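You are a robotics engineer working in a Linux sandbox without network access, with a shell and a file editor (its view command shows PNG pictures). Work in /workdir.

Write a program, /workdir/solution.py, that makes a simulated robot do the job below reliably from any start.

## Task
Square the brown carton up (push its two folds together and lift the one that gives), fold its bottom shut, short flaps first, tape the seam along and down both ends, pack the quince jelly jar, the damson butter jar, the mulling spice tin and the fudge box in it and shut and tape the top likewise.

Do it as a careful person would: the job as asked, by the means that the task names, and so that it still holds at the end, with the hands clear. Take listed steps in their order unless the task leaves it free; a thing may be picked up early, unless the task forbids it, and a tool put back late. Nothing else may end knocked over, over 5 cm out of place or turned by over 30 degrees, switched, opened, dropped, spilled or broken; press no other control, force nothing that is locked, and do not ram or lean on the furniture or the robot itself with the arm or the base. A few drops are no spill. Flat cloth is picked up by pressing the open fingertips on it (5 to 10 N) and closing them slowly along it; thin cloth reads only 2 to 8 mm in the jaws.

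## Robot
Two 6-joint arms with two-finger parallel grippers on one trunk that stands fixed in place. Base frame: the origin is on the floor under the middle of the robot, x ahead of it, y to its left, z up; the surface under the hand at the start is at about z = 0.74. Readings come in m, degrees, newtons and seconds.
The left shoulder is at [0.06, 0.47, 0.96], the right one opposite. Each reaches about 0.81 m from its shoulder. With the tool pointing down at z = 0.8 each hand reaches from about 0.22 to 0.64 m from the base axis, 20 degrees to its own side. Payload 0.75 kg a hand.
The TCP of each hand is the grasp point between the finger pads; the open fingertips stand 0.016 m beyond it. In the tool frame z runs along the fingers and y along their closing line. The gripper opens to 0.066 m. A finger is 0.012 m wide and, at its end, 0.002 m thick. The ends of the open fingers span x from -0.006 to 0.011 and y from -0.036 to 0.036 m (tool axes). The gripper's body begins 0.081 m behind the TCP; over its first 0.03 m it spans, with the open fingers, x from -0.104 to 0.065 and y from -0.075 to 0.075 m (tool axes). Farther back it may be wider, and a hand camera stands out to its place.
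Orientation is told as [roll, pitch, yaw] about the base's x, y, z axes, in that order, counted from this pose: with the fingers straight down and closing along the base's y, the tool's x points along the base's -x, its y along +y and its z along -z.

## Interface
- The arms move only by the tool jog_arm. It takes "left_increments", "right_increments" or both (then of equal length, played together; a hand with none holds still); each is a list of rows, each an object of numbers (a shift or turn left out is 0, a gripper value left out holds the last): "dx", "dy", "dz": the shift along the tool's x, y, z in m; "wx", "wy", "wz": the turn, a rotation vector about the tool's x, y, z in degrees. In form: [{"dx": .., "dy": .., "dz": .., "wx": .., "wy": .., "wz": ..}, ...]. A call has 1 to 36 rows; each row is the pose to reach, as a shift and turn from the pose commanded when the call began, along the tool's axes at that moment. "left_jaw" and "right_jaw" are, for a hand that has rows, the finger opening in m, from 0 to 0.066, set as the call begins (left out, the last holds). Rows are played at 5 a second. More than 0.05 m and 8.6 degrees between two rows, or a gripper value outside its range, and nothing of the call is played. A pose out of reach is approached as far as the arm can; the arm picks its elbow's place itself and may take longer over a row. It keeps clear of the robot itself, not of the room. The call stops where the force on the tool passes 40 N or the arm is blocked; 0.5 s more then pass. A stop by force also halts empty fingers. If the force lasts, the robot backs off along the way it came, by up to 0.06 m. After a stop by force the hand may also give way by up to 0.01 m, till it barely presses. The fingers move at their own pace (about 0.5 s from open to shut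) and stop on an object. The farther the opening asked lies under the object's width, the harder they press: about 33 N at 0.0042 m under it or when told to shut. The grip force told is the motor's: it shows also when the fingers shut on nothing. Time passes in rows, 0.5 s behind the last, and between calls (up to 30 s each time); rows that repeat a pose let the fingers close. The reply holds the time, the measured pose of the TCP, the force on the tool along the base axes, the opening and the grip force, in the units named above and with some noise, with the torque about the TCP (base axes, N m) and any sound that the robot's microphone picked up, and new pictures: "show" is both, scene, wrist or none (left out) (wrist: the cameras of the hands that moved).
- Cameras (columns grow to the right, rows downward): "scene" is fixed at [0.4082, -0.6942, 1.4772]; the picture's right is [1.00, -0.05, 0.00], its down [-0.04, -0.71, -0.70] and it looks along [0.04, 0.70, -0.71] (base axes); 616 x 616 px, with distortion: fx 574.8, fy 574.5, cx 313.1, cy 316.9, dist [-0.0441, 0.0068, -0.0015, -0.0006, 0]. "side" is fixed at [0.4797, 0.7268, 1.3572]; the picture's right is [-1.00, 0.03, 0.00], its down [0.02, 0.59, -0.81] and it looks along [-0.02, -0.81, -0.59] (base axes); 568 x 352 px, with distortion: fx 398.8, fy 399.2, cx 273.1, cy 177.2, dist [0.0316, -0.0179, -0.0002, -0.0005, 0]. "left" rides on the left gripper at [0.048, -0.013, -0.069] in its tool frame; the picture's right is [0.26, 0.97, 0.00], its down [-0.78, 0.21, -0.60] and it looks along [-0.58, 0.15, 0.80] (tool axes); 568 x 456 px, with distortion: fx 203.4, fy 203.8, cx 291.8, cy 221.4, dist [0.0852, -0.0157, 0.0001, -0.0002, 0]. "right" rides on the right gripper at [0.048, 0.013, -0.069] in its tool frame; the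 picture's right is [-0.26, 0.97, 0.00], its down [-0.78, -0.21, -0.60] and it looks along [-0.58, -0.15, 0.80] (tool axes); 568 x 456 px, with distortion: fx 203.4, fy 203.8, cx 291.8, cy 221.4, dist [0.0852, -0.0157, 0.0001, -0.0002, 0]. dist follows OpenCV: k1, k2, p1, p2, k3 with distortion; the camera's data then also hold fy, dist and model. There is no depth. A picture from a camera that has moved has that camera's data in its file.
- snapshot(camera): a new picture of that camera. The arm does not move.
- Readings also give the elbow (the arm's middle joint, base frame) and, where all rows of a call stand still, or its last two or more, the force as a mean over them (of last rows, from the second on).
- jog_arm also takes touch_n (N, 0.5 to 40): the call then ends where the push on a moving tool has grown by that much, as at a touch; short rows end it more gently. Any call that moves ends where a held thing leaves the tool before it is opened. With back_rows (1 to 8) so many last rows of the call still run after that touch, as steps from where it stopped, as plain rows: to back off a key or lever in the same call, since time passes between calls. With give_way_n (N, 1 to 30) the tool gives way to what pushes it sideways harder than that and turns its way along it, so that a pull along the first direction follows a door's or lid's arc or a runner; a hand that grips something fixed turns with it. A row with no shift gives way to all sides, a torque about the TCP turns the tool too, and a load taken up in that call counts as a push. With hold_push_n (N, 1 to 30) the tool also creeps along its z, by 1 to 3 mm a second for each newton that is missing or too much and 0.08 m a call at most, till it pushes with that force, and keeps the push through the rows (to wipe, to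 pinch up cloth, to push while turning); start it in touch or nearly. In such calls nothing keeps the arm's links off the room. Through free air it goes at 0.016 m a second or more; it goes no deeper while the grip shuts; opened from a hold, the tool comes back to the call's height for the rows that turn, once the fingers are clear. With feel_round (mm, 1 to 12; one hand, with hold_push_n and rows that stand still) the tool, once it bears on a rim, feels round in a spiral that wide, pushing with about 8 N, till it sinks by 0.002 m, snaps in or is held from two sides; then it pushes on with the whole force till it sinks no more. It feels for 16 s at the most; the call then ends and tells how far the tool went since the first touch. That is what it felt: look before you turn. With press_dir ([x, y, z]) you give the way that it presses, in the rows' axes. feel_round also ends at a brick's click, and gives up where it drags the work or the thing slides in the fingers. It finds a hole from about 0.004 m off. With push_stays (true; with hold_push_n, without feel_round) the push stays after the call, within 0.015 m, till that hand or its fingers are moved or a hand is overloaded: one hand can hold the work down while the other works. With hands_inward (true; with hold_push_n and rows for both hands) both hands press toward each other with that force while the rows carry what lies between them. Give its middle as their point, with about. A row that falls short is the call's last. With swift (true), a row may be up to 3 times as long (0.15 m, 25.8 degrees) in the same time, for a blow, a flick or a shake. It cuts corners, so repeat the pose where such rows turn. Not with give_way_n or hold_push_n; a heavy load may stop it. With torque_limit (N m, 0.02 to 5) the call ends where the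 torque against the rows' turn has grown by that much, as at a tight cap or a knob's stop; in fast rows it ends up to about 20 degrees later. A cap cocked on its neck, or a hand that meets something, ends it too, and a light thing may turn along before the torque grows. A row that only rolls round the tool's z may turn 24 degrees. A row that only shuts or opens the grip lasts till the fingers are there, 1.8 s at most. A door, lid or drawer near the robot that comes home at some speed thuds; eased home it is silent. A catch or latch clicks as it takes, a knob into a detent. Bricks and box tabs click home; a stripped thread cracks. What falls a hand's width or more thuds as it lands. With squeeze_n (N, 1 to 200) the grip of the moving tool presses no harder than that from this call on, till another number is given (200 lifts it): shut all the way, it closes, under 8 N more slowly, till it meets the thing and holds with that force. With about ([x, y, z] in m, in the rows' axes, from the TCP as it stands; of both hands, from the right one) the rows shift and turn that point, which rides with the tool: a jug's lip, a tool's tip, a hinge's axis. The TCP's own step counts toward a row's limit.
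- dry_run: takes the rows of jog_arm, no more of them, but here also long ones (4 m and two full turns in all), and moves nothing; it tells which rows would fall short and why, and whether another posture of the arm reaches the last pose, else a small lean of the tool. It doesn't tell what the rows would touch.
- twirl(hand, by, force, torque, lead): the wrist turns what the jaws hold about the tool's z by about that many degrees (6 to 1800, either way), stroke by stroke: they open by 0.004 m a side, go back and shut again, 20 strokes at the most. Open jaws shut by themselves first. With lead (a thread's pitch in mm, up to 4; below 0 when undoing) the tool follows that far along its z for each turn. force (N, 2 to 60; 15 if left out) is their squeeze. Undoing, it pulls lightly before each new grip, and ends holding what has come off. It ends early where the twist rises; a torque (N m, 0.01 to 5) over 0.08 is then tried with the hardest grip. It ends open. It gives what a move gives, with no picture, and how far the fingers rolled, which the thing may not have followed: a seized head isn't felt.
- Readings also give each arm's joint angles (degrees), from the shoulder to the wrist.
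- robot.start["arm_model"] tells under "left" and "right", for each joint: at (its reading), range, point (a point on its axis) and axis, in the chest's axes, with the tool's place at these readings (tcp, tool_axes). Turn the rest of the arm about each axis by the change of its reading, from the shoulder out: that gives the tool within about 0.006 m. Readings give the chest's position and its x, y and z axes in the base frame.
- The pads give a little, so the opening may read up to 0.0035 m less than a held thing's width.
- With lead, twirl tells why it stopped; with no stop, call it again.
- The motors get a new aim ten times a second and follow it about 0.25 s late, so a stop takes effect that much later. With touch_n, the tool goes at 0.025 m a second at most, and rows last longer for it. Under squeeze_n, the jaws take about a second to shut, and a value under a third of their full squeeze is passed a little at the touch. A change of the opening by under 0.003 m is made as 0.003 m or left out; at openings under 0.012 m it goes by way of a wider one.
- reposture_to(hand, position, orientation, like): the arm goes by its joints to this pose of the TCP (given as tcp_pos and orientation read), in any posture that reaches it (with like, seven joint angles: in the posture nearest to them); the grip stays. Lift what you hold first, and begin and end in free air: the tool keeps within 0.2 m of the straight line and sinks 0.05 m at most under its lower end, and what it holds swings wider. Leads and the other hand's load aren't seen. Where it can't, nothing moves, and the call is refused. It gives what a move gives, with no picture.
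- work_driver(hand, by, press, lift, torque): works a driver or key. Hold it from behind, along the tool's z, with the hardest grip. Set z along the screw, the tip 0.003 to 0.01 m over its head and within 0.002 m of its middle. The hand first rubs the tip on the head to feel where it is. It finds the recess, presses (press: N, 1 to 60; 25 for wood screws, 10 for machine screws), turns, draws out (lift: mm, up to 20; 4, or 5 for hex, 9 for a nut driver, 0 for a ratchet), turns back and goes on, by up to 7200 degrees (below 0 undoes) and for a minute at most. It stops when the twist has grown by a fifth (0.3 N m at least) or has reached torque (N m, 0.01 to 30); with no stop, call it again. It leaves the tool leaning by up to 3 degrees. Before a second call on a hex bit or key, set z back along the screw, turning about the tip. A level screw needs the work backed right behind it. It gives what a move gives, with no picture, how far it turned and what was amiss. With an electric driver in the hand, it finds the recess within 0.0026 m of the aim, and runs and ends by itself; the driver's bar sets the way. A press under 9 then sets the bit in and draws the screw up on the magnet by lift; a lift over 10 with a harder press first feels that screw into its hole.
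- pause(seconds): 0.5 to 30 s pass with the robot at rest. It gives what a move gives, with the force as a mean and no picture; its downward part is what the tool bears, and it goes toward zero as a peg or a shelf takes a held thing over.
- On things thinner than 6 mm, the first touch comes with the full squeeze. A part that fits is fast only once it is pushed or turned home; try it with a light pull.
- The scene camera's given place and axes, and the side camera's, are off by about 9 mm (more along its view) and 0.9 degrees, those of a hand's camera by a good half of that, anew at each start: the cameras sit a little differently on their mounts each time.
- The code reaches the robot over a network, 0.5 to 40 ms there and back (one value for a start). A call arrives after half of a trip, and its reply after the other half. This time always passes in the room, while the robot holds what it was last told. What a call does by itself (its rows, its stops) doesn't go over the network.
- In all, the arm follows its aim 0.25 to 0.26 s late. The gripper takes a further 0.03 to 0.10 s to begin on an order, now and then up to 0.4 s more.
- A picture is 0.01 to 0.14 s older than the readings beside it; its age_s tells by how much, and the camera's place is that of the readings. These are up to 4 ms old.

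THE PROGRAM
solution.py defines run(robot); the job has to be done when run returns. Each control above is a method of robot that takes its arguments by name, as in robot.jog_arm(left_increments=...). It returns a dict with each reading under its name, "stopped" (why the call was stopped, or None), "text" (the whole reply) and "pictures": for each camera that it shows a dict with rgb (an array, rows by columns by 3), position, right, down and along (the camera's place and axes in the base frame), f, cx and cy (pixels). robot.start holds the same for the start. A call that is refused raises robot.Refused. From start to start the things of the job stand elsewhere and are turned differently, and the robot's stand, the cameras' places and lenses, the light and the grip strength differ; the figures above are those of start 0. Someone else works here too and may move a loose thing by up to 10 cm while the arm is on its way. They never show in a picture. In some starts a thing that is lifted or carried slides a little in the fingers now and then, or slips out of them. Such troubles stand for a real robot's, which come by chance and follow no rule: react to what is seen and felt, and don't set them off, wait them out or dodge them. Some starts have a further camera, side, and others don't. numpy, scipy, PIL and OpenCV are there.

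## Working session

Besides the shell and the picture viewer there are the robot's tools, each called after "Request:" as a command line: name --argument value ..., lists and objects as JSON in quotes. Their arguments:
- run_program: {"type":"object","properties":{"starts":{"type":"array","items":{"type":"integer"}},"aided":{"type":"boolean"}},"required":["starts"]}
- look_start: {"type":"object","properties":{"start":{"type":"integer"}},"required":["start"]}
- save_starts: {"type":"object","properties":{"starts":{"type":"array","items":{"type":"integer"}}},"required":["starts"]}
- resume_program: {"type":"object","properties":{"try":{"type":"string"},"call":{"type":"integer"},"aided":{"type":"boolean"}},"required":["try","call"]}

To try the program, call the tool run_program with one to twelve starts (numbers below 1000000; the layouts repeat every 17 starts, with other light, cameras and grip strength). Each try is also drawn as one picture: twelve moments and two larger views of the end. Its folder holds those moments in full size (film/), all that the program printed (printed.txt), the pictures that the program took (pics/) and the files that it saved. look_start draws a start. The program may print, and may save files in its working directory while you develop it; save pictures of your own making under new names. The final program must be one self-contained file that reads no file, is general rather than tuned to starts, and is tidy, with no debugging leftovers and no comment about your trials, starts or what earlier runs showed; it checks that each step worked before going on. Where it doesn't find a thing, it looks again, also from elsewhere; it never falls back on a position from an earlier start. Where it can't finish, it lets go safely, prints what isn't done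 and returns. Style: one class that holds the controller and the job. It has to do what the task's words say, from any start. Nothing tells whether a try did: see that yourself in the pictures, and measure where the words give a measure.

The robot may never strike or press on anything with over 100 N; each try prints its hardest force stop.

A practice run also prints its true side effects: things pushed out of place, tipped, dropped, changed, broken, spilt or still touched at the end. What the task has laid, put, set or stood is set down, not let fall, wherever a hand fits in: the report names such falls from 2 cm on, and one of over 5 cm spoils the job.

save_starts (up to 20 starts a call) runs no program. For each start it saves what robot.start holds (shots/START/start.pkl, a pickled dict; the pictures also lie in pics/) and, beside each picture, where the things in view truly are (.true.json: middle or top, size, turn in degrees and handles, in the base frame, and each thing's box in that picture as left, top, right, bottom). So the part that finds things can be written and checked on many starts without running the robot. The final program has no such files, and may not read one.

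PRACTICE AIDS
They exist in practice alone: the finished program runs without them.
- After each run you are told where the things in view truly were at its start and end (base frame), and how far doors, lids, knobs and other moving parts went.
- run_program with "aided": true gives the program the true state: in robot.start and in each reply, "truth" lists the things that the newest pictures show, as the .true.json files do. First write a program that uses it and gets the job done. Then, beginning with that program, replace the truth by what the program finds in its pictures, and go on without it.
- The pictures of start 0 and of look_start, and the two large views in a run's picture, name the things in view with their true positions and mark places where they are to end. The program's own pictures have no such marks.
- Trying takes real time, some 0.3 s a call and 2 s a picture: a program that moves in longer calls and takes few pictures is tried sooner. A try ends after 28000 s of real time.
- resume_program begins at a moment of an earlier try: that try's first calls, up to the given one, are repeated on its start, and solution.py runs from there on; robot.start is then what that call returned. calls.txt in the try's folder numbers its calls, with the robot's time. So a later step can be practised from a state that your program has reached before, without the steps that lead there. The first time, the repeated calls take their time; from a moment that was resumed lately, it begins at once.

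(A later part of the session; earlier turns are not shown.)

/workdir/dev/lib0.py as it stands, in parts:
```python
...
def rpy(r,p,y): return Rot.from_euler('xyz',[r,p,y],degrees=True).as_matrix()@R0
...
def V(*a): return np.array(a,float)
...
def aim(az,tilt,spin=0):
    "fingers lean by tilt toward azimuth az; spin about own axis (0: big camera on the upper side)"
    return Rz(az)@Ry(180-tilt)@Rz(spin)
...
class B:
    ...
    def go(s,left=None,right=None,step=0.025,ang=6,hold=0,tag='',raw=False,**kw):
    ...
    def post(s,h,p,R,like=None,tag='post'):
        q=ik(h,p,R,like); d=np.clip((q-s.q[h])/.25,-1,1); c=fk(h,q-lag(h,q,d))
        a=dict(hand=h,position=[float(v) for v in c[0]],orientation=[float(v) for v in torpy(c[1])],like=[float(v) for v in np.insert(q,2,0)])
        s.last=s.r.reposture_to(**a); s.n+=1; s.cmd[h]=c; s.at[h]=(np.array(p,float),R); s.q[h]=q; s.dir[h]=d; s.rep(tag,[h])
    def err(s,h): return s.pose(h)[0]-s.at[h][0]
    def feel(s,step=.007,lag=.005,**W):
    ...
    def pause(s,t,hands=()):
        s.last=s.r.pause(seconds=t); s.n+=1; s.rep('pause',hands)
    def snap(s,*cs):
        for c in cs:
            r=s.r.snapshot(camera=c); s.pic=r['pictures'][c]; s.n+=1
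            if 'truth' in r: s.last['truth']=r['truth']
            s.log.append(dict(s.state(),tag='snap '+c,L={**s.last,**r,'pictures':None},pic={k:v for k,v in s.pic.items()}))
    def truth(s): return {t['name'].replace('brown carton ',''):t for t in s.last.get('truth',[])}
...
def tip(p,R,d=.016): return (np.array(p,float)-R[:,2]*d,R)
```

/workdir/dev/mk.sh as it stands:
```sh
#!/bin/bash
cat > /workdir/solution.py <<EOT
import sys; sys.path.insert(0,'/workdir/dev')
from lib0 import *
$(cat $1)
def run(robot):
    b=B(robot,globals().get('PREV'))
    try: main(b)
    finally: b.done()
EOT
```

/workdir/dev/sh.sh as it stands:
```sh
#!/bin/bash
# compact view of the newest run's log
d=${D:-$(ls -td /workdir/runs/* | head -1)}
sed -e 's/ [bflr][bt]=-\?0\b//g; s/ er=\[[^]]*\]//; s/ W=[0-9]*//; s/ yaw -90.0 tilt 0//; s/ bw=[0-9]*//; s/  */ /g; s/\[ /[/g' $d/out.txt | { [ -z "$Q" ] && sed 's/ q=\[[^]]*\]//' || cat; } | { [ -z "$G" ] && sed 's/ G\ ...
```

Request:
run_program --starts '[1]' --aided true

```text
start 1: the program ran to its end; ended at 114 s after 121 calls; force stops 0; side effects: none; picture: runs/013_start1/film.png
truly, at the start (base frame, m): brown carton middle [0.42, -0.14, 0.742], turned -90.0 degrees; quince jelly jar middle [0.458, 0.311, 0.784], turned -84.0 degrees; brown carton inside top [0.375, -0.14, 0.818], turned -90.0 degrees; damson butter jar middle [0.459, 0.221, 0.784], turned -84.0 degrees; mulling spice tin middle [0.358, 0.31, 0.773], turned -98.0 degrees; fudge box middle [0.359, 0.22, 0.766], turned -87.0 degrees; brown carton left bottom flap middle [0.335, -0.105, 0.748], turned to 0.0 degrees (shut 90.0, open 0.0); brown carton front bottom flap middle [0.331, -0.14, 0.742], turned to 0.0 degrees (shut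 90.0, open 0.0); preserves board middle [0.409, 0.265, 0.744], turned -90.0 degrees; brown carton left wall middle [0.42, -0.105, 0.748], turned to 2.0 degrees (shut 90.0, open 0.0); brown carton back bottom flap middle [0.331, -0.29, 0.751], turned to 0.0 degrees (shut 90.0, open 0.0); brown carton right bottom flap middle [0.335, -0.325, 0.744], turned to -0.0 degrees (shut 90.0, open 0.0); brown carton back wall middle [0.42, -0.29, 0.751], turned to 178.0 degrees (shut 90.0, open 0.0); brown carton left top flap middle [0.505, -0.105, 0.748], turned to 0.0 degrees (shut 90.0, open 0.0); brown carton front top flap middle [0.509, -0.14, 0.742], turned to 0.0 degrees (shut 90.0, open 0.0); brown carton right wall middle [0.42, -0.325, 0.744], turned to 2.0 degrees (shut 90.0, open 0.0)
truly, at the end (base frame, m): brown carton middle [0.456, 0.039, 0.742], turned -89.0 degrees; quince jelly jar middle [0.458, 0.311, 0.784], turned -84.0 degrees; brown carton inside top [0.412, 0.038, 0.818], turned -89.0 degrees; damson butter jar middle [0.443, 0.164, 0.769], turned -71.0 degrees; mulling spice tin middle [0.358, 0.31, 0.773], turned -98.0 degrees; fudge box middle [0.359, 0.22, 0.766], turned -87.0 degrees; brown carton left wall middle [0.456, 0.074, 0.748], turned to 2.0 degrees (shut 90.0, open 0.0); brown carton right wall middle [0.46, -0.146, 0.744], turned to 2.0 degrees (shut 90.0, open 0.0); brown carton left top flap middle [0.541, 0.076, 0.748], turned to -0.3 degrees (shut 90.0, open 0.0); brown carton left bottom flap middle [0.371, 0.073, 0.748], turned to 0.1 degrees (shut 90.0, open 0.0); brown carton right bottom flap middle [0.375, -0.147, 0.744], turned to 0.1 degrees (shut 90.0, open 0.0); preserves board middle [0.409, 0.265, 0.744], turned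 -90.0 degrees; brown carton back wall middle [0.459, -0.111, 0.751], turned to 178.0 degrees (shut 90.0, open 0.0); brown carton right top flap middle [0.545, -0.144, 0.745], turned to 0.3 degrees (shut 90.0, open 0.0); brown carton front top flap middle [0.545, 0.041, 0.742], turned to 0.5 degrees (shut 90.0, open 0.0); brown carton front bottom flap middle [0.368, 0.037, 0.742], turned to 0.2 degrees (shut 90.0, open 0.0)
truly, parts that move: brown carton left bottom flap turns from 90 (shut) to 0 (open) degrees: 0 at the start, 0 to 0.2 on the way, 0.1 at the end; brown carton front bottom flap turns from 90 (shut) to 0 (open) degrees: 0 at the start, 0 to 0.4 on the way, 0.2 at the end; brown carton left wall turns from 90 (shut) to 0 (open) degrees: 2 at the start, 2 to 6.1 on the way, 2 at the end; brown carton back bottom flap turns from 90 (shut) to 0 (open) degrees: 0 at the start, -0.2 to 0.2 on the way, 0 at the end; brown carton right bottom flap turns from 90 (shut) to 0 (open) degrees: -0 at the start, -0 to 0.4 on the way, 0.1 at the end; brown carton back wall turns from 90 (shut) to 0 (open) degrees: 178 at the start, 173.9 to 178 on the way, 178 at the end; brown carton left top flap turns from 90 (shut) to 0 (open) degrees: 0 at the start, -0.4 to 0 on the way, -0.3 at the end; brown carton front top flap turns from 90 (shut) to 0 (open) degrees: 0 at the start, 0 to 0.7 on the way, 0.5 at the end
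```

```bash
cd /workdir; dev/sh.sh | grep -v -e ' over ' -e ' feel ' | head -90; tail -1 runs/013*/out.txt
```

```text
=== variant 0
[1] post t=1.8 C[0.42, -0.14, 0.742] lw=2 rw=2  | l p=[0.42 0.011 0.816] e=[0 0 2] F=[-12 12 3] w=0.066 g=0
[2] post t=4.8 C[0.42, -0.14, 0.742] lw=2 rw=2 | r p=[0.422 -0.439 0.815] e=[2 0 1] F=[3 0 6] w=0.066 g=0
[3] t=5.7 C[0.42, -0.14, 0.742] lw=2 rw=2 | l p=[0.423 0.01 0.793] e=[3 -1 4] F=[1 -2 4] w=0.0 g=25 | r p=[0.422 -0.44 0.791] e=[2 -1 1] F=[4 0 6] w=0.0401 g=0
felt {'right': np.float64(0.7452), 'left': np.float64(0.7423)}
[9] t=10.8 C[0.42, -0.141, 0.742] lw=2 rw=2  | l p=[0.422 -0.024 0.757] e=[2 1 2] F=[-14 16 5] w=0.0 g=25 | r p=[0.421 -0.421 0.762] e=[1 0 0] F=[12 -1 -8] w=0.0401 g=0
[10] c=-0.006 t=11.5 C[0.42, -0.142, 0.742] lw=2 rw=2  | l p=[0.422 -0.025 0.757] e=[2 0 2] F=[-14 15 6] w=0.0 g=25 | r p=[0.422 -0.416 0.762] e=[2 -1 0] F=[10 -2 -7] w=0.0401 g=0
[11] c=0.000 t=12.2 C[0.42, -0.142, 0.742] lw=2 rw=2  | l p=[0.422 -0.025 0.757] e=[2 0 2] F=[-11 13 5] w=0.0 g=25 | r p=[0.421 -0.41 0.761] e=[1 -2 -1] F=[13 -3 -8] w=0.0401 g=0
[12] c=0.006 t=12.9 C[0.421, -0.141, 0.742] yaw -89.0 tilt 0 lw=2 rw=2  | l p=[0.422 -0.025 0.757] e=[2 0 2] F=[-12 15 6] w=0.0 g=26 | r p=[0.422 -0.409 0.761] e=[2 -6 -1] F=[11 -7 -8] w=0.0401 g=0
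[13] c=0.012 t=13.7 C[0.422, -0.14, 0.742] yaw -89.0 tilt 0 lw=2 rw=2  | l p=[0.422 -0.024 0.757] e=[2 1 2] F=[-11 14 9] w=0.0 g=25 | r p=[0.422 -0.408 0.761] e=[2 -11 -1] F=[9 -12 -7] w=0.0401 g=0
[14] lift=0.008 t=14.6 C[0.422, -0.14, 0.744] yaw -90.0 tilt 1 lw=2 rw=2  | l p=[0.423 -0.024 0.757] e=[3 2 2] F=[-9 14 7] w=0.0 g=25 | r p=[0.422 -0.407 0.766] e=[2 -10 -2] F=[8 -10 -9] w=0.0401 g=0
[15] lift=0.016 t=15.5 C[0.422, -0.14, 0.746] yaw -90.0 tilt 2 lw=2 rw=2  | l p=[0.423 -0.023 0.757] e=[3 2 2] F=[-4 9 6] w=0.0 g=25 | r p=[0.421 -0.407 0.774] e=[1 -10 -2] F=[8 -10 -10] w=0.0401 g=0
[16] c=0.017 t=16.2 C[0.422, -0.139, 0.747] yaw -90.0 tilt 3 lw=2 rw=2  | l p=[0.423 -0.023 0.757] e=[3 2 2] F=[-5 10 7] w=0.0 g=25 | r p=[0.422 -0.406 0.776] e=[2 -14 -3] F=[8 -14 -8] w=0.0401 g=0
[17] c=0.022 t=16.9 C[0.423, -0.138, 0.747] yaw -90.0 tilt 3 lw=2 rw=2  | l p=[0.424 -0.022 0.757] e=[4 3 2] F=[-6 12 12] w=0.0 g=26 | r p=[0.422 -0.405 0.778] e=[2 -18 -4] F=[7 -18 -8] w=0.0401 g=0
[18] c=0.027 t=17.7 C[0.424, -0.137, 0.748] yaw -90.0 tilt 3 lw=2 rw=2  | l p=[0.425 -0.021 0.757] e=[5 4 1] F=[-6 14 10] w=0.0 g=25 | r p=[0.423 -0.403 0.781] e=[3 -21 -4] F=[4 -21 -8] w=0.0401 g=0
[19] c=0.032 t=18.4 C[0.425, -0.135, 0.749] yaw -90.0 tilt 4 lw=2 rw=2  | l p=[0.426 -0.02 0.757] e=[6 5 2] F=[-6 15 10] w=0.0 g=25 | r p=[0.422 -0.401 0.784] e=[3 -24 -4] F=[-2 -23 -9] w=0.0401 g=0
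[20] c=0.037 t=19.1 C[0.426, -0.134, 0.75] yaw -90.0 tilt 4 lw=2 rw=2  | l p=[0.428 -0.018 0.757] e=[8 7 2] F=[-6 16 13] w=0.0 g=25 | r p=[0.423 -0.4 0.787] e=[3 -28 -4] F=[-4 -26 -7] w=0.0401 g=0
RES (0, -22.9) 2.0
[21] release t=20.6 C[0.425, -0.11, 0.749] yaw -86.0 tilt 3 ft=1 lw=2 rw=2 | l p=[0.419 0.006 0.769] e=[-1 1 -6] F=[15 -15 -8] w=0.0 g=26 | r p=[0.418 -0.422 0.788] e=[-2 0 -3] F=[-3 2 -9] w=0.0401 g=0
=== variant 1
[22] t=23.8 C[0.434, -0.075, 0.76] yaw -83.0 tilt 5 ft=1 lw=2 rw=2 | l p=[0.424 0.041 0.784] e=[-1 0 -5] F=[12 -13 -8] w=0.0 g=26 | r p=[0.426 -0.409 0.791] e=[1 -1 1] F=[-10 -1 0] w=0.0 g=26
felt {'left': np.float64(0.7418), 'right': np.float64(0.7418)}
[28] t=28.9 C[0.44, -0.11, 0.742] yaw -82.0 tilt 0 ft=1 lw=2 rw=2  | l p=[0.426 0.006 0.756] e=[1 1 2] F=[-13 13 5] w=0.0 g=26 | r p=[0.425 -0.391 0.758] e=[0 -1 -1] F=[-2 -1 -6] w=0.0 g=26
[29] c=-0.006 t=29.6 C[0.44, -0.11, 0.742] yaw -82.0 tilt 0 ft=1 lw=2 rw=2  | l p=[0.426 0.006 0.756] e=[2 1 2] F=[-13 14 4] w=0.0 g=26 | r p=[0.426 -0.385 0.758] e=[1 -1 -1] F=[-2 -1 -4] w=0.0 g=26
[30] c=0.000 t=30.3 C[0.44, -0.11, 0.742] yaw -82.0 tilt 0 ft=1 lw=2 rw=2  | l p=[0.426 0.006 0.756] e=[2 1 2] F=[-12 13 5] w=0.0 g=26 | r p=[0.426 -0.382 0.758] e=[1 -4 -1] F=[-3 -4 -4] w=0.0 g=26
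[31] c=0.006 t=31.3 C[0.441, -0.11, 0.742] yaw -82.0 tilt 0 ft=1 lw=2 rw=2  | l p=[0.427 0.006 0.756] e=[2 1 2] F=[-11 14 8] w=0.0 g=26 | r p=[0.428 -0.381 0.758] e=[3 -9 -1] F=[-2 -9 -3] w=0.0 g=26
[32] lift=0.008 t=32.2 C[0.441, -0.109, 0.743] yaw -82.0 tilt 1 ft=1 lw=2 rw=2  | l p=[0.427 0.006 0.756] e=[2 1 2] F=[-9 11 7] w=0.0 g=26 | r p=[0.427 -0.38 0.763] e=[2 -9 -2] F=[0 -8 -10] w=0.0 g=25
[33] lift=0.016 t=33.1 C[0.441, -0.109, 0.746] yaw -82.0 tilt 2 ft=1 lw=2 rw=2  | l p=[0.427 0.006 0.756] e=[2 1 2] F=[-8 12 7] w=0.0 g=26 | r p=[0.427 -0.38 0.771] e=[2 -8 -2] F=[1 -7 -9] w=0.0 g=26
[34] c=0.011 t=33.8 C[0.441, -0.109, 0.746] yaw -82.0 tilt 2 ft=1 lw=2 rw=2  | l p=[0.428 0.007 0.756] e=[3 2 2] F=[-8 11 8] w=0.0 g=26 | r p=[0.427 -0.379 0.774] e=[2 -12 -3] F=[-2 -12 -10] w=0.0 g=26
[35] c=0.016 t=34.5 C[0.442, -0.108, 0.747] yaw -82.0 tilt 3 ft=1 lw=2 rw=2  | l p=[0.429 0.008 0.756] e=[4 3 2] F=[-7 12 10] w=0.0 g=26 | r p=[0.428 -0.378 0.777] e=[3 -16 -2] F=[-2 -14 -9] w=0.0 g=26
[36] c=0.021 t=35.3 C[0.443, -0.107, 0.748] yaw -82.0 tilt 3 ft=1 lw=2 rw=2  | l p=[0.43 0.009 0.757] e=[5 4 2] F=[-6 13 10] w=0.0 g=25 | r p=[0.427 -0.376 0.779] e=[2 -20 -3] F=[-3 -19 -8] w=0.0 g=25
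[37] c=0.026 t=36.0 C[0.444, -0.105, 0.748] yaw -82.0 tilt 3 ft=1 lw=2 rw=2  | l p=[0.432 0.01 0.756] e=[7 6 2] F=[-5 15 11] w=0.0 g=25 | r p=[0.428 -0.375 0.781] e=[3 -23 -4] F=[-4 -22 -7] w=0.0 g=25
[38] c=0.031 t=36.7 C[0.446, -0.104, 0.749] yaw -82.0 tilt 4 ft=1 lw=2 rw=2  | l p=[0.433 0.012 0.756] e=[8 7 2] F=[-4 14 9] w=0.0 g=26 | r p=[0.429 -0.373 0.784] e=[4 -26 -4] F=[-4 -23 -8] w=0.0 g=26
RES (0, -21.7) 2.0
[39] release t=38.2 C[0.437, -0.08, 0.749] yaw -82.0 tilt 3 ft=1 lw=2 rw=2 | l p=[0.423 0.036 0.769] e=[-2 1 -5] F=[14 -14 -9] w=0.0 g=25 | r p=[0.426 -0.397 0.787] e=[1 0 -1] F=[13 1 -7] w=0.0 g=26
=== variant 2
[40] t=41.4 C[0.446, -0.048, 0.742] yaw -84.0 tilt 0 ft=1 lw=2 rw=2  | l p=[0.437 0.069 0.787] e=[0 2 -3] F=[-2 2 -6] w=0.0 g=26 | r p=[0.437 -0.377 0.789] e=[0 -1 -1] F=[-6 -2 -3] w=0.0401 g=0
felt {'left': np.float64(0.7478), 'right': np.float64(0.7428)}
[46] t=46.5 C[0.448, -0.058, 0.742] yaw -84.0 tilt 0 ft=1 lw=2 rw=2  | l p=[0.439 0.032 0.765] e=[2 1 3] F=[-15 17 5] w=0.0 g=26 | r p=[0.436 -0.359 0.76 ] e=[-1 -1 0] F=[-7 -1 -5] w=0.0401 g=0
[47] c=-0.006 t=47.2 C[0.448, -0.058, 0.742] yaw -84.0 tilt 0 ft=1 lw=2 rw=2  | l p=[0.439 0.032 0.765] e=[2 1 3] F=[-15 17 5] w=0.0 g=25 | r p=[0.436 -0.353 0.761] e=[-1 -1 0] F=[-6 -2 1] w=0.0401 g=0
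[48] c=0.000 t=47.9 C[0.448, -0.058, 0.742] yaw -84.0 tilt 0 ft=1 lw=2 rw=2  | l p=[0.439 0.032 0.765] e=[2 1 3] F=[-14 16 5] w=0.0 g=25 | r p=[0.438 -0.347 0.762] e=[1 -1 1] F=[-11 -3 4] w=0.0401 g=0
[49] c=0.006 t=48.7 C[0.448, -0.058, 0.742] yaw -84.0 tilt 0 ft=1 lw=2 rw=2  | l p=[0.439 0.032 0.765] e=[2 1 3] F=[-13 16 5] w=0.0 g=25 | r p=[0.437 -0.341 0.761] e=[0 -1 0] F=[-12 -3 3] w=0.0401 g=0
[50] c=0.012 t=49.4 C[0.448, -0.058, 0.742] yaw -84.0 tilt 0 ft=1 lw=2 rw=2  | l p=[0.439 0.032 0.765] e=[2 1 3] F=[-12 14 5] w=0.0 g=26 | r p=[0.437 -0.335 0.761] e=[0 -1 1] F=[-12 -4 4] w=0.0401 g=0
[51] c=0.018 t=50.1 C[0.448, -0.058, 0.742] yaw -84.0 tilt 0 ft=1 lw=2 rw=2  | l p=[0.439 0.032 0.765] e=[2 1 3] F=[-12 14 5] w=0.0 g=25 | r p=[0.437 -0.328 0.761] e=[0 -1 1] F=[-12 -4 4] w=0.0401 g=0
[52] c=0.024 t=50.8 C[0.448, -0.058, 0.742] yaw -84.0 tilt 0 ft=1 lw=2 rw=2  | l p=[0.439 0.032 0.765] e=[2 0 3] F=[-11 13 5] w=0.0 g=25 | r p=[0.438 -0.326 0.761] e=[1 -4 1] F=[-13 -7 5] w=0.0401 g=0
[53] c=0.030 t=51.5 C[0.449, -0.056, 0.742] yaw -84.0 tilt 0 ft=1 lw=2 rw=2  | l p=[0.439 0.032 0.765] e=[2 1 3] F=[-10 13 6] w=0.0 g=25 | r p=[0.439 -0.324 0.761] e=[2 -8 1] F=[-12 -11 5] w=0.0401 g=0
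[54] lift=0.008 t=52.5 C[0.448, -0.053, 0.742] yaw -84.0 tilt 0 ft=1 lw=2 rw=2  | l p=[0.44 0.032 0.765] e=[3 1 3] F=[-9 12 5] w=0.0 g=25 | r p=[0.436 -0.322 0.762] e=[-1 -6 -4] F=[-3 -6 -9] w=0.0401 g=0
[55] lift=0.016 t=53.4 C[0.449, -0.053, 0.744] yaw -84.0 tilt 1 ft=1 lw=2 rw=2  | l p=[0.44 0.032 0.765] e=[3 1 3] F=[-9 11 8] w=0.0 g=25 | r p=[0.436 -0.321 0.77 ] e=[-1 -5 -4] F=[-4 -5 -11] w=0.0401 g=1
[56] c=0.035 t=54.1 C[0.449, -0.053, 0.745] yaw -84.0 tilt 2 ft=1 lw=2 rw=2  | l p=[0.44 0.032 0.766] e=[3 1 3] F=[-8 11 7] w=0.0 g=25 | r p=[0.436 -0.321 0.773] e=[-1 -10 -5] F=[-3 -10 -9] w=0.0401 g=0
[57] c=0.040 t=54.8 C[0.449, -0.052, 0.746] yaw -84.0 tilt 2 ft=1 lw=2 rw=2  | l p=[0.44 0.033 0.766] e=[4 2 3] F=[-8 10 10] w=0.0 g=25 | r p=[0.436 -0.32 0.774] e=[-1 -14 -6] F=[-3 -12 -10] w=0.0401 g=0
[58] c=0.045 t=55.6 C[0.45, -0.051, 0.746] yaw -85.0 tilt 2 ft=1 lw=2 rw=2  | l p=[0.442 0.034 0.766] e=[5 3 3] F=[-6 10 10] w=0.0 g=26 | r p=[0.438 -0.318 0.777] e=[1 -17 -7] F=[-4 -15 -9] w=0.0403 g=0
[59] c=0.050 t=56.3 C[0.451, -0.049, 0.747] yaw -85.0 tilt 3 ft=1 lw=2 rw=2  | l p=[0.443 0.036 0.766] e=[6 4 3] F=[-4 11 12] w=0.0 g=25 | r p=[0.438 -0.316 0.779] e=[1 -21 -7] F=[-4 -18 -10] w=0.0403 g=1
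[60] c=0.055 t=57.0 C[0.453, -0.047, 0.748] yaw -85.0 tilt 3 lw=2 rw=2  | l p=[0.445 0.038 0.766] e=[8 6 4] F=[-3 11 13] w=0.0 g=26 | r p=[0.439 -0.314 0.782] e=[2 -23 -8] F=[-4 -20 -9] w=0.0403 g=0
RES (0, -18.1) 2.0
[61] release t=58.5 C[0.451, -0.039, 0.742] yaw -85.0 tilt 0 lw=2 rw=2  | l p=[0.436 0.061 0.778] e=[-1 0 -4] F=[16 -17 -6] w=0.0 g=25 | r p=[0.437 -0.339 0.789] e=[0 1 -1] F=[11 4 -8] w=0.0401 g=0
=== variant 3
[62] t=61.7 C[0.451, -0.039, 0.742] yaw -85.0 tilt 0 lw=2 rw=2  | l p=[0.451 0.108 0.787] e=[0 0 -3] F=[16 -13 -5] w=0.0401 g=0 | r p=[0.452 -0.338 0.791] e=[1 0 1] F=[-9 0 2] w=0.0401 g=0
felt {'right': np.float64(0.7458), 'left': np.float64(0.7435)}
[68] t=66.8 C[0.452, -0.042, 0.742] yaw -86.0 tilt 0 lw=2 rw=2  | l p=[0.452 0.074 0.759] e=[1 2 1] F=[-15 14 4] w=0.0401 g=0 | r p=[0.451 -0.321 0.761] e=[0 -1 -1] F=[-3 -2 -4] w=0.0401 g=0
[69] c=-0.006 t=67.5 C[0.453, -0.042, 0.742] yaw -86.0 tilt 0 lw=2 rw=2  | l p=[0.452 0.074 0.759] e=[1 1 1] F=[-14 14 4] w=0.0401 g=0 | r p=[0.451 -0.315 0.762] e=[0 -1 0] F=[-8 -3 1] w=0.0401 g=0
[70] c=0.000 t=68.2 C[0.458, -0.041, 0.742] yaw -89.0 tilt 0 lw=2 rw=2  | l p=[0.452 0.073 0.759] e=[1 1 1] F=[-14 13 5] w=0.0401 g=0 | r p=[0.452 -0.31 0.763] e=[1 -2 1] F=[-12 -6 4] w=0.0401 g=0
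[71] c=0.006 t=69.0 C[0.46, -0.039, 0.742] lw=2 rw=2  | l p=[0.453 0.074 0.76 ] e=[2 2 2] F=[-12 14 6] w=0.0401 g=0 | r p=[0.453 -0.309 0.762] e=[2 -7 0] F=[-11 -7 6] w=0.0401 g=0
[72] c=0.012 t=69.7 C[0.46, -0.036, 0.742] lw=2 rw=2  | l p=[0.456 0.077 0.759] e=[5 5 1] F=[-10 13 7] w=0.0401 g=0 | r p=[0.454 -0.306 0.762] e=[3 -10 -1] F=[-11 -9 6] w=0.0401 g=0
[73] lift=0.008 t=70.6 C[0.46, -0.036, 0.742] lw=2 rw=2  | l p=[0.456 0.077 0.759] e=[5 5 1] F=[-8 11 6] w=0.0401 g=0 | r p=[0.452 -0.305 0.764] e=[1 -9 -4] F=[-4 -6 -9] w=0.0401 g=0
[74] lift=0.016 t=71.5 C[0.461, -0.036, 0.745] yaw -90.0 tilt 1 lw=2 rw=2  | l p=[0.456 0.077 0.759] e=[5 5 1] F=[-8 11 5] w=0.0398 g=0 | r p=[0.453 -0.304 0.774] e=[2 -9 -3] F=[3 -6 -9] w=0.0401 g=0
[75] c=0.017 t=72.2 C[0.46, -0.035, 0.745] yaw -91.0 tilt 2 lw=2 rw=2  | l p=[0.457 0.078 0.759] e=[6 6 1] F=[-6 12 7] w=0.0398 g=0 | r p=[0.453 -0.303 0.775] e=[2 -12 -5] F=[-3 -10 -8] w=0.0401 g=0
[76] c=0.022 t=73.0 C[0.461, -0.033, 0.742] yaw -91.0 tilt 0 lw=6 rw=6  | l p=[0.458 0.08 0.759] e=[7 7 1] F=[-6 12 8] w=0.0398 g=0 | r p=[0.454 -0.301 0.778] e=[3 -15 -5] F=[-3 -12 -9] w=0.0401 g=0
RES (2, -9.8) 6.1
[77] release t=74.5 C[0.46, -0.03, 0.742] yaw -91.0 tilt 0 lw=2 rw=2  | l p=[0.451 0.102 0.775] e=[0 0 -3] F=[15 -13 -6] w=0.0401 g=0 | r p=[0.452 -0.336 0.781] e=[1 0 -2] F=[12 3 -7] w=0.0401 g=0
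=== variant 4
[78] t=75.6 C[0.46, -0.03, 0.742] yaw -91.0 tilt 0 lw=2 rw=2  | l p=[0.461 0.116 0.796] e=[1 -7 8] F=[13 -12 0] w=0.0499 g=0 | r p=[0.461 -0.33 0.79 ] e=[1 0 1] F=[-12 0 4] w=0.0401 g=0
felt {'left': np.float64(0.7825), 'right': np.float64(0.7461)}
[83] t=80.2 C[0.46, -0.03, 0.742] yaw -91.0 tilt 0 lw=2 rw=2  | l p=[0.46 0.088 0.796] e=[0 1 1] F=[-13 10 5] w=0.0499 g=0 | r p=[0.46 -0.313 0.761] e=[0 -1 -1] F=[-2 -2 -3] w=0.0401 g=0
[84] c=-0.006 t=80.9 C[0.46, -0.03, 0.742] yaw -91.0 tilt 0 lw=2 rw=2  | l p=[0.461 0.087 0.796] e=[1 1 1] F=[-13 10 5] w=0.0499 g=0 | r p=[0.46 -0.307 0.762] e=[0 -2 -1] F=[-8 -2 -1] w=0.0401 g=0
[85] c=0.000 t=81.6 C[0.46, -0.03, 0.742] yaw -91.0 tilt 0 lw=2 rw=2  | l p=[0.461 0.087 0.796] e=[1 1 1] F=[-11 8 5] w=0.0499 g=0 | r p=[0.461 -0.301 0.763] e=[1 -1 1] F=[-12 -3 5] w=0.0401 g=0
[86] c=0.006 t=82.4 C[0.459, -0.025, 0.742] lw=2 rw=2  | l p=[0.461 0.087 0.796] e=[1 1 1] F=[-11 8 4] w=0.0499 g=0 | r p=[0.461 -0.295 0.763] e=[1 -2 1] F=[-12 -4 5] w=0.0401 g=0
[87] c=0.012 t=83.1 C[0.458, -0.019, 0.742] yaw -89.0 tilt 0 lw=2 rw=2  | l p=[0.461 0.087 0.796] e=[1 0 1] F=[-10 9 5] w=0.0499 g=0 | r p=[0.461 -0.289 0.763] e=[1 -1 0] F=[-11 -3 6] w=0.0401 g=0
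[88] c=0.018 t=83.8 C[0.457, -0.013, 0.742] yaw -89.0 tilt 0 lw=2 rw=2  | l p=[0.461 0.086 0.796] e=[1 0 1] F=[-11 8 4] w=0.0499 g=0 | r p=[0.461 -0.284 0.763] e=[1 -2 0] F=[-10 -5 5] w=0.0401 g=0
[89] c=0.024 t=84.5 C[0.457, -0.007, 0.742] yaw -89.0 tilt 0 lw=2 rw=2  | l p=[0.461 0.086 0.796] e=[1 0 1] F=[-9 7 5] w=0.0499 g=0 | r p=[0.462 -0.277 0.763] e=[2 -2 1] F=[-12 -4 6] w=0.0401 g=0
[90] c=0.030 t=85.2 C[0.457, -0.001, 0.742] yaw -89.0 tilt 0 lw=2 rw=2  | l p=[0.461 0.086 0.796] e=[1 0 1] F=[-10 7 5] w=0.0499 g=0 | r p=[0.461 -0.271 0.763] e=[1 -1 0] F=[-12 -5 4] w=0.0401 g=0
[91] c=0.036 t=86.0 C[0.457, 0.005, 0.742] yaw -89.0 tilt 0 lw=2 rw=2  | l p=[0.461 0.086 0.796] e=[1 0 1] F=[-7 7 4] w=0.0499 g=0 | r p=[0.461 -0.265 0.763] e=[1 -1 0] F=[-12 -4 6] w=0.0401 g=0
[92] lift=0.008 t=86.9 C[0.457, 0.006, 0.742] yaw -89.0 tilt 0 lw=2 rw=2  | l p=[0.461 0.086 0.796] e=[1 0 1] F=[-8 6 4] w=0.0499 g=0 | r p=[0.461 -0.264 0.767] e=[1 -1 -1] F=[4 1 -8] w=0.0401 g=0
[93] lift=0.016 t=87.8 C[0.457, 0.006, 0.742] yaw -89.0 tilt 0 lw=2 rw=2  | l p=[0.461 0.086 0.796] e=[1 0 1] F=[-7 5 4] w=0.0499 g=0 | r p=[0.462 -0.264 0.775] e=[2 0 -2] F=[6 1 -8] w=0.0401 g=0
[94] c=0.041 t=88.5 C[0.457, 0.006, 0.742] yaw -89.0 tilt 0 lw=2 rw=2  | l p=[0.461 0.086 0.796] e=[1 0 1] F=[-8 6 4] w=0.0499 g=0 | r p=[0.46 -0.26 0.777] e=[0 -1 -2] F=[-3 -2 -8] w=0.0401 g=0
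[95] c=0.046 t=89.3 C[0.457, 0.006, 0.742] yaw -89.0 tilt 0 lw=2 rw=2  | l p=[0.461 0.086 0.796] e=[1 0 1] F=[-8 5 4] w=0.0499 g=0 | r p=[0.46 -0.255 0.78 ] e=[0 -2 -2] F=[-3 -1 -9] w=0.0401 g=0
[96] c=0.051 t=90.0 C[0.457, 0.006, 0.742] yaw -89.0 tilt 0 lw=2 rw=2  | l p=[0.461 0.086 0.796] e=[1 0 1] F=[-6 4 4] w=0.0499 g=0 | r p=[0.461 -0.251 0.783] e=[1 -2 -2] F=[-3 -1 -8] w=0.0401 g=0
[97] c=0.056 t=90.7 C[0.457, 0.006, 0.742] yaw -89.0 tilt 0 lw=2 rw=2  | l p=[0.461 0.086 0.796] e=[1 0 1] F=[-6 4 4] w=0.0499 g=0 | r p=[0.46 -0.246 0.786] e=[0 -2 -3] F=[-3 -2 -8] w=0.0401 g=0
[98] c=0.061 t=91.4 C[0.457, 0.006, 0.742] yaw -89.0 tilt 0 lw=2 rw=2  | l p=[0.461 0.086 0.796] e=[1 0 1] F=[-6 5 4] w=0.0499 g=0 | r p=[0.46 -0.24 0.788] e=[0 -2 -3] F=[-3 -1 -8] w=0.0401 g=0
RES (0, -1.9) 2.0
[(0, -22.9), (0, -21.7), (0, -18.1), (2, -9.8), (0, -1.9), (0, -1.4)]
```

```bash
cd /workdir/dev; cat >> lib0.py <<'EOF'
def cs(a): return np.cos(np.radians(a))
def sn(a): return np.sin(np.radians(a))
def wang(b):
    t=b.truth()
    return t['left wall']['now'] if 'left wall' in t else t['right wall']['now'] if 'right wall' in t else 180-t['back wall']['now']
def cxy(b): return b.truth()['brown carton']['centre'][:2]
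def vgrip(cx,cy,th,w=.03,press=0.,back=0.):
    be=np.clip((180-th)/2,18,50); R=rpy(be,0,0)
    u=w*(cs(be)+sn(be)*cs(max(th,90-be))/sn(max(th,90-be)))
    C=V(cx,cy-.11-.15*cs(th)-.0035*np.tan(np.radians(90-max(th,60)/2)),.747+.15*sn(th))
    return tip(C+V(0,u,0)-w/2*R[:,1]+press*V(0,cs(th),-sn(th))-back*R[:,2],R)
EOF
cat > e10.py <<'EOF'
def main(b):
    fake='Fake' in str(b.r)
    cx,cy=cxy(b); yl=cy+.113; yr=cy-.263
    RL,RR=aim(-90,20),aim(90,22)
    b.post('left',*tip((cx,yl+.03,.8),RL)); b.post('right',*tip((cx,yr-.03,.8),RR))
    b.go(left=tip((cx,yl+.03,.775),RL),right=tip((cx,yr-.03,.775),RR),left_jaw=.04,right_jaw=.04)
    z=b.feel(left=tip((cx,yl+.025,.76),RL),right=tip((cx,yr-.025,.76),RR)) if not fake else dict(left=.745,right=.745)
    L=lambda dy,dz,R=RL: tip((cx,yl+dy,z['left']+dz),R)
    Rr=lambda a,c: tip((cx,cy-.11-(.153-c)*cs(a),z['right']+.002+(.153-c)*sn(a)),RR)
    b.go(left=[L(.02,0),L(-.003,-.001)],right=[Rr(0,-.02),Rr(0,-.006)],step=.01)
    c=-.006
    for i in range(8):
        c+=.006; b.go(right=Rr(0,c),tag=f'c={c:.3f}')
        if b.err('right')[1]<-.010: break
    for a in (5,10,14,18,22):
        b.go(right=Rr(a,c),step=.008,tag=f'a={a}')
        if wang(b)>5: break
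        c+=.003
    b.go(right=[Rr(a,.008) for a in range(a+5,56,5)],step=.01,tag='55')
    b.go(right=(b.at['right'][0]+V(0,-.06,0),RR),tag='release'); b.pause(1)
    for top in (90,115,140):
        cx,cy=cxy(b); th=wang(b) if not fake else 30
        b.go(right=[vgrip(cx,cy,th,back=.05),vgrip(cx,cy,th,back=.005)],left=[tip((cx,cy+.14,.76),aim(-90,48)),tip((cx,cy+.118,z['left']+.004),aim(-90,48))],right_jaw=.03,tag='regrip')
        b.go(right=[vgrip(cx,cy,a,press=.004) for a in np.arange(th+4,82,4)]+[vgrip(cx,cy,84,press=.007)],tag='84')
        b.snap('side')
        b.go(left=tip((cx,cy+.2,.95),aim(-90,48)),tag='left away')
        b.go(left=tip((cx-.05,cy+.3,.98),aim(-70,30)),right=[vgrip(cx,cy,a,press=.007) for a in np.arange(88,top+1,3)],tag=f'top {top}')
        b.snap('side')
        b.go(right=[vgrip(cx,cy,a,press=.0) for a in np.arange(top,90,-5)]+[vgrip(cx,cy,90,back=.06)],tag='release'); b.pause(1); b.pause(3)
EOF
./mk.sh e10.py; python3 fake.py 1
```

```text
ok, sim s 77
```

Request:
run_program --starts '[1]' --aided true

```text
start 1: the program ran to its end; ended at 82 s after 45 calls; force stops 0; side effects: gift board was pushed out of place; gift carton right is still touched; picture: runs/014_start1/film.png
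truly, at the start (base frame, m): brown carton middle [0.42, -0.14, 0.742], turned -90.0 degrees; quince jelly jar middle [0.458, 0.311, 0.784], turned -84.0 degrees; brown carton inside top [0.375, -0.14, 0.818], turned -90.0 degrees; damson butter jar middle [0.459, 0.221, 0.784], turned -84.0 degrees; mulling spice tin middle [0.358, 0.31, 0.773], turned -98.0 degrees; fudge box middle [0.359, 0.22, 0.766], turned -87.0 degrees; brown carton left bottom flap middle [0.335, -0.105, 0.748], turned to 0.0 degrees (shut 90.0, open 0.0); brown carton front bottom flap middle [0.331, -0.14, 0.742], turned to 0.0 degrees (shut 90.0, open 0.0); preserves board middle [0.409, 0.265, 0.744], turned -90.0 degrees; brown carton left wall middle [0.42, -0.105, 0.748], turned to 2.0 degrees (shut 90.0, open 0.0); brown carton back bottom flap middle [0.331, -0.29, 0.751], turned to 0.0 degrees (shut 90.0, open 0.0); brown carton right bottom flap middle [0.335, -0.325, 0.744], turned to -0.0 degrees (shut 90.0, open 0.0); brown carton back wall middle [0.42, -0.29, 0.751], turned to 178.0 degrees (shut 90.0, open 0.0); brown carton left top flap middle [0.505, -0.105, 0.748], turned to 0.0 degrees (shut 90.0, open 0.0); brown carton front top flap middle [0.509, -0.14, 0.742], turned to 0.0 degrees (shut 90.0, open 0.0); brown carton right wall middle [0.42, -0.325, 0.744], turned to 2.0 degrees (shut 90.0, open 0.0)
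truly, at the end (base frame, m): brown carton middle [0.413, 0.09, 0.785], turned -87.0 degrees; quince jelly jar middle [0.472, 0.403, 0.784], turned -83.0 degrees; brown carton inside top [0.368, 0.118, 0.855], turned -87.0 degrees; damson butter jar middle [0.475, 0.314, 0.784], turned -81.0 degrees; mulling spice tin middle [0.371, 0.401, 0.773], turned -97.0 degrees; fudge box middle [0.374, 0.311, 0.766], turned -85.0 degrees; brown carton right wall middle [0.421, -0.071, 0.873], turned to 14.1 degrees (shut 90.0, open 0.0); brown carton back wall middle [0.419, -0.028, 0.879], turned to 165.9 degrees (shut 90.0, open 0.0); brown carton right bottom flap middle [0.336, -0.075, 0.873], turned to -0.1 degrees (shut 90.0, open 0.0); brown carton right top flap middle [0.506, -0.067, 0.873], turned to -0.1 degrees (shut 90.0, open 0.0); brown carton back bottom flap middle [0.33, -0.032, 0.879], turned to 0.0 degrees (shut 90.0, open 0.0); brown carton back top flap middle [0.508, -0.024, 0.879], turned to 0.0 degrees (shut 90.0, open 0.0); brown carton front bottom flap middle [0.325, 0.086, 0.785], turned to 0.3 degrees (shut 90.0, open 0.0); brown carton front top flap middle [0.502, 0.094, 0.785], turned to 0.3 degrees (shut 90.0, open 0.0); brown carton left wall middle [0.411, 0.133, 0.79], turned to 14.1 degrees (shut 90.0, open 0.0); preserves board middle [0.422, 0.358, 0.744], turned -88.0 degrees
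truly, parts that move: brown carton left bottom flap turns from 90 (shut) to 0 (open) degrees: 0 at the start, -0.1 to 0 on the way, -0.1 at the end; brown carton front bottom flap turns from 90 (shut) to 0 (open) degrees: 0 at the start, 0 to 1 on the way, 0.3 at the end; brown carton left wall turns from 90 (shut) to 0 (open) degrees: 2 at the start, 2 to 51.6 on the way, 14.1 at the end; brown carton back bottom flap turns from 90 (shut) to 0 (open) degrees: 0 at the start, 0 to 0 on the way, 0 at the end; brown carton right bottom flap turns from 90 (shut) to 0 (open) degrees: -0 at the start, -0.1 to -0 on the way, -0.1 at the end; brown carton back wall turns from 90 (shut) to 0 (open) degrees: 178 at the start, 128.4 to 178 on the way, 165.9 at the end; brown carton left top flap turns from 90 (shut) to 0 (open) degrees: 0 at the start, -0.1 to 0 on the way, -0.1 at the end; brown carton front top flap turns from 90 (shut) to 0 (open) degrees: 0 at the start, 0 to 0.3 on the way, 0.3 at the end
```

```bash
cd /workdir; C=200 dev/sh.sh | grep -v -e ' over ' -e ' feel ' | tail -n +5; python3 dev/mont.py n=3
```

```text
felt {'left': np.float64(0.7448), 'right': np.float64(0.7455)}
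[8] t=10.4 C[0.42, -0.14, 0.742] lw=2 rw=2  | l p=[0.42 -0.023 0.76 ] e=[0 1 2] F=[-16 18 4] w=0.0401 g=0 | r p=[0.421 -0.416 0.762] e=[1 -1 -1] F=[11 -2 -8] w=0.0401 g=0
[9] c=0.000 t=11.1 C[0.42, -0.14, 0.742] lw=2 rw=2  | r p=[0.42 -0.41 0.762] e=[0 -1 -1] F=[10 0 -7] w=0.0401 g=0
[10] c=0.006 t=11.8 C[0.419, -0.138, 0.742] lw=2 rw=2  | r p=[0.421 -0.406 0.762] e=[1 -4 -1] F=[12 -4 -8] w=0.0401 g=0
[11] c=0.012 t=12.5 C[0.42, -0.137, 0.742] lw=2 rw=2  | r p=[0.422 -0.405 0.762] e=[2 -8 -1] F=[10 -7 -7] w=0.0401 g=0
[12] c=0.018 t=13.2 C[0.42, -0.135, 0.742] yaw -91.0 tilt 0 lw=2 rw=2  | r p=[0.423 -0.403 0.762] e=[3 -12 0] F=[11 -12 -8] w=0.0401 g=0
[13] a=5 t=14.2 C[0.42, -0.134, 0.744] yaw -91.0 tilt 1 lw=2 rw=2  | r p=[0.422 -0.402 0.772] e=[2 -11 -3] F=[10 -11 -9] w=0.0401 g=0
[14] a=10 t=15.1 C[0.42, -0.133, 0.747] yaw -91.0 tilt 3 lw=2 rw=2  | r p=[0.422 -0.4 0.782] e=[2 -15 -3] F=[4 -12 -9] w=0.0401 g=0
[15] a=14 t=16.0 C[0.421, -0.132, 0.742] yaw -91.0 tilt 0 lw=12 rw=12  | r p=[0.42 -0.397 0.79 ] e=[1 -16 -3] F=[-1 -15 -7] w=0.0401 g=0
[16] 55 t=19.7 C[0.421, -0.134, 0.743] yaw -91.0 tilt 0 lw=52 rw=52  | r p=[0.421 -0.345 0.878] e=[1 -4 -1] F=[-2 -4 -9] w=0.0401 g=0
[17] release t=20.9 C[0.419, -0.137, 0.742] lw=12 rw=12  | r p=[0.42 -0.4 0.879] e=[0 1 -1] F=[14 1 -4] w=0.0401 g=0
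[18] pause t=22.4 C[0.419, -0.137, 0.742] lw=12 rw=12 
[19] regrip t=26.5 C[0.419, -0.138, 0.742] lw=12 rw=12  | l p=[0.419 -0.007 0.76 ] e=[0 0 0] F=[-9 10 7] w=0.0401 g=0 | r p=[0.422 -0.38 0.781] e=[3 -1 1] F=[5 -2 5] w=0.03 g=0
[20] 84 t=31.1 C[0.436, -0.116, 0.767] yaw -90.0 tilt 14 lw=34 rw=34  | r p=[0.437 -0.297 0.899] e=[18 -32 10] F=[-8 -35 9] w=0.0348 g=31
[22] left away t=32.8 stopped in row 4 (right hand): the held thing left the tool; the commanded pose is now the measured one C[0.424, -0.07, 0.777] yaw -90.0 tilt 19 fb=1 lw=18 rw=18  | l p=[0.418 0.
[23] top 90 t=35.4 C[0.423, -0.061, 0.776] yaw -91.0 tilt 18 fb=1 lw=19 rw=19  | l p=[0.366 0.17 1.001] e=[0 -1 7] F=[11 -9 0] w=0.0401 g=0 | r p=[0.422 -0.258 0.898] e=[3 -2 7] F=[-3 -2 -5] w=0.0298 
[25] release t=36.5 C[0.421, -0.07, 0.742] fb=1 lw=6 rw=6  | r p=[0.419 -0.295 0.942] e=[0 -1 2] F=[-2 1 -9] w=0.0298 g=0
[26] pause t=38.0 C[0.421, -0.07, 0.742] fb=1 lw=7 rw=7 
[27] pause t=41.5 C[0.421, -0.07, 0.742] fb=1 lw=7 rw=7 
[28] regrip t=44.2 C[0.421, -0.067, 0.742] lw=8 rw=8  | l p=[0.426 0.057 0.773] e=[5 -3 14] F=[-10 9 7] w=0.0401 g=0 | r p=[0.424 -0.316 0.773] e=[3 -2 5] F=[-10 -1 7] w=0.0298 g=0
[29] 84 t=48.6 C[0.421, -0.034, 0.791] yaw -90.0 tilt 27 lw=4 rw=4  | r p=[0.423 -0.202 0.891] e=[2 -4 2] F=[-4 -4 -5] w=0.03 g=1
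[31] left away t=50.9 C[0.421, -0.037, 0.784] yaw -90.0 tilt 23 lw=14 rw=14  | l p=[0.421 0.141 0.968] e=[0 -1 7] F=[-1 0 -9] w=0.0401 g=0
[32] top 115 t=53.5 C[0.431, 0.046, 0.799] yaw -91.0 tilt 31 lw=2 rw=2  | l p=[0.367 0.238 0.999] e=[-1 1 5] F=[12 -5 -1] w=0.0401 g=0 | r p=[0.427 -0.123 0.903] e=[6 3 21] F=[-10 -11 11] w=0.0348 g=2
[34] release t=55.8 stopped in row 7 (right hand): the held thing left the tool; the commanded pose is now the measured one C[0.419, -0.013, 0.788] yaw -89.0 tilt 25 lw=14 rw=14  | r p=[0.422 -0.192 0
[35] pause t=57.3 C[0.419, -0.013, 0.788] yaw -89.0 tilt 25 lw=14 rw=14 
[36] pause t=60.8 C[0.419, -0.013, 0.788] yaw -89.0 tilt 25 lw=14 rw=14 
[37] regrip t=63.5 C[0.418, -0.003, 0.742] yaw -89.0 tilt 0 lw=14 rw=14  | l p=[0.427 0.107 0.784] e=[8 -10 25] F=[-14 5 23] w=0.0401 g=0 | r p=[0.425 -0.251 0.793] e=[6 2 7] F=[-10 -3 5] w=0.03 g=0
[38] 84 t=67.4 C[0.419, 0.04, 0.79] yaw -88.0 tilt 26 lw=2 rw=2  | r p=[0.426 -0.147 0.894] e=[7 -5 5] F=[-11 -11 1] w=0.0307 g=2
[40] left away t=69.8 C[0.416, 0.046, 0.781] yaw -88.0 tilt 21 lw=14 rw=14  | l p=[0.42 0.198 0.96 ] e=[1 -1 -1] F=[0 0 -10] w=0.0401 g=0
[41] top 140 t=73.9 C[0.43, 0.175, 0.796] yaw -88.0 tilt 30 lw=2 rw=2  | l p=[0.367 0.295 0.992] e=[1 1 -2] F=[8 -3 -2] w=0.0401 g=0 | r p=[0.436 -0.011 0.906] e=[17 9 56] F=[-14 -22 17] w=0.0396 g=33
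[43] release t=77.4 stopped in row 9 (right hand): the held thing left the tool; the commanded pose is now the measured one C[0.414, 0.09, 0.785] yaw -87.0 tilt 23 lw=14 rw=14  | r p=[0.422 -0.097 0.9
[44] pause t=78.9 C[0.413, 0.09, 0.785] yaw -87.0 tilt 23 lw=14 rw=14 
[45] pause t=82.4 C[0.413, 0.09, 0.785] yaw -87.0 tilt 23 lw=14 rw=14 
6
```

```bash
cd /workdir; ls runs/002*/pics runs/003*/pics runs/004*/pics | grep -v json | tr '\n' ' '; cat dev/e2.py; grep -h -o '"name": "red tape gun"[^}]*}' -r runs/*/pics/*.true.json 2>/dev/null | head -2; python3 - <<'EOF'
import pickle
for r in ('005_start0','011_start4'):
  lg=pickle.load(open(f'/workdir/runs/{r}/log.pkl','rb'))
  seen=set()
  for e in lg:
    for t in e['L'].get('truth',[]):
        if 'carton' not in t['name'] and t['name'] not in seen: seen.add(t['name']); print(t)
EOF
```

```text
runs/002_start0/pics: 000_left.png 000_right.png 000_scene.png 000_side.png 001_left.png 001_right.png 002_right.png 005_right.png  runs/003_start0/pics: 000_left.png 000_right.png 000_scene.png 000_side.png 002_left.png 004_right.png 006_right.png 012_right.png 013_right.png 014_right.png  runs/004_start0/pics: 000_left.png 000_right.png 000_scene.png 000_side.png def lookat(c,t,h='right',up=(0,0,1)):
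    # tool pose so that camera at c looks at t
    sg=1 if h=='right' else -1
    Ct=np.array([[-.26*sg,.97,0],[-.78,-.21*sg,-.6],[-.58,-.15*sg,.8]]).T
    u,_,vt=np.linalg.svd(Ct); Ct=u@vt
    a=unit(V(*t)-V(*c)); d=unit(V(*up)-a*(V(*up)@a)); r=np.cross(d,a)
    C=np.stack([r,d,a],1)@rv([-20,0,0])
    R=C@Ct.T
    return V(*c)-R@V(.048,.013*sg,-.069),R
def run(robot):
    b=B(robot)
    g=V(.56,-.63,.77)
    b.go(right=(V(.45,-.55,1.0),rpy(0,0,0)),left=(V(.5,.2,1.0),rpy(0,0,0)))
    b.go(left=lookat((.5,-.02,1.0),(.76,-.05,.87),'left'),show='wrist')
    b.go(right=(V(.60,-.62,.86),rpy(0,10,0)),show='wrist')
    b.go(right=(V(.60,-.55,.86),rpy(0,0,-45)))
    b.go(right=(V(.57,-.55,.80),rpy(0,0,-90)),show='wrist')
    b.go(right=(V(.57,-.55,.90),rpy(0,0,-90)))
    b.go(right=(V(.57,-.74,.90),rpy(0,0,0)))
    b.go(right=(V(.57,-.74,.90),rpy(0,0,80)))
    b.go(right=(V(.58,-.73,.79),rpy(0,0,80)),show='wrist')
    b.go(right=(V(.52,-.72,.775),rpy(0,0,90)),show='wrist')
    b.go(right=(V(.62,-.70,.775),rpy(0,0,110)),show='wrist')
    b.done()
{'name': 'quince jelly jar', 'centre': [0.616, 0.315, 0.784], 'size': [0.054, 0.054, 0.072], 'yaw': -86.0, 'tilt': 0, 'foot_top_z': [0.748, 0.82]}
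{'name': 'damson butter jar', 'centre': [0.614, 0.225, 0.784], 'size': [0.054, 0.054, 0.072], 'yaw': -86.0, 'tilt': 0, 'foot_top_z': [0.748, 0.82]}
{'name': 'mulling spice tin', 'centre': [0.516, 0.318, 0.773], 'size': [0.052, 0.052, 0.05], 'yaw': -100.0, 'tilt': 0, 'foot_top_z': [0.748, 0.798]}
{'name': 'fudge box', 'centre': [0.514, 0.228, 0.766], 'size': [0.052, 0.078, 0.036], 'yaw': -89.0, 'tilt': 0, 'foot_top_z': [0.748, 0.784]}
{'name': 'preserves board', 'centre': [0.565, 0.272, 0.744], 'size': [0.17, 0.19, 0.008], 'yaw': -92.0, 'tilt': 0, 'foot_top_z': [0.74, 0.748]}
{'name': 'red tape gun', 'centre': [0.543, -0.572, 0.769], 'size': [0.307, 0.125, 0.058], 'yaw': -13.0, 'tilt': 0, 'foot_top_z': [0.74, 0.798], 'handles': [[0.448, -0.567, 0.769]]}
{'name': 'quince jelly jar', 'centre': [0.446, 0.358, 0.784], 'size': [0.054, 0.054, 0.072], 'yaw': -79.0, 'tilt': 0, 'foot_top_z': [0.748, 0.82]}
{'name': 'damson butter jar', 'centre': [0.453, 0.268, 0.784], 'size': [0.054, 0.054, 0.072], 'yaw': -79.0, 'tilt': 0, 'foot_top_z': [0.748, 0.82]}
{'name': 'mulling spice tin', 'centre': [0.347, 0.35, 0.773], 'size': [0.052, 0.052, 0.05], 'yaw': -93.0, 'tilt': 0, 'foot_top_z': [0.748, 0.798]}
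{'name': 'fudge box', 'centre': [0.354, 0.26, 0.766], 'size': [0.052, 0.078, 0.036], 'yaw': -82.0, 'tilt': 0, 'foot_top_z': [0.748, 0.784]}
{'name': 'preserves board', 'centre': [0.4, 0.309, 0.744], 'size': [0.17, 0.19, 0.008], 'yaw': -85.0, 'tilt': 0, 'foot_top_z': [0.74, 0.748]}
{'name': 'tea board', 'centre': [0.475, 0.3, 0.584], 'size': [0.28, 0.33, 0.008], 'yaw': -90.0, 'tilt': 0, 'foot_top_z': [0.58, 0.588]}
{'name': 'red tape gun', 'centre': [0.427, -0.459, 0.769], 'size': [0.307, 0.125, 0.058], 'yaw': 17.0, 'tilt': 0, 'foot_top_z': [0.74, 0.798], 'handles': [[0.343, -0.504, 0.769]]}
```

```bash
cd /workdir; python3 dev/mont.py n=2 w=800 runs/003_start0/pics/004_right.png runs/003_start0/pics/006_right.png runs/003_start0/pics/012_right.png runs/003_start0/pics/013_right.png runs/003_start0/pics/014_right.png runs/003_start0/pics/002_left.png
```

```text
6
```

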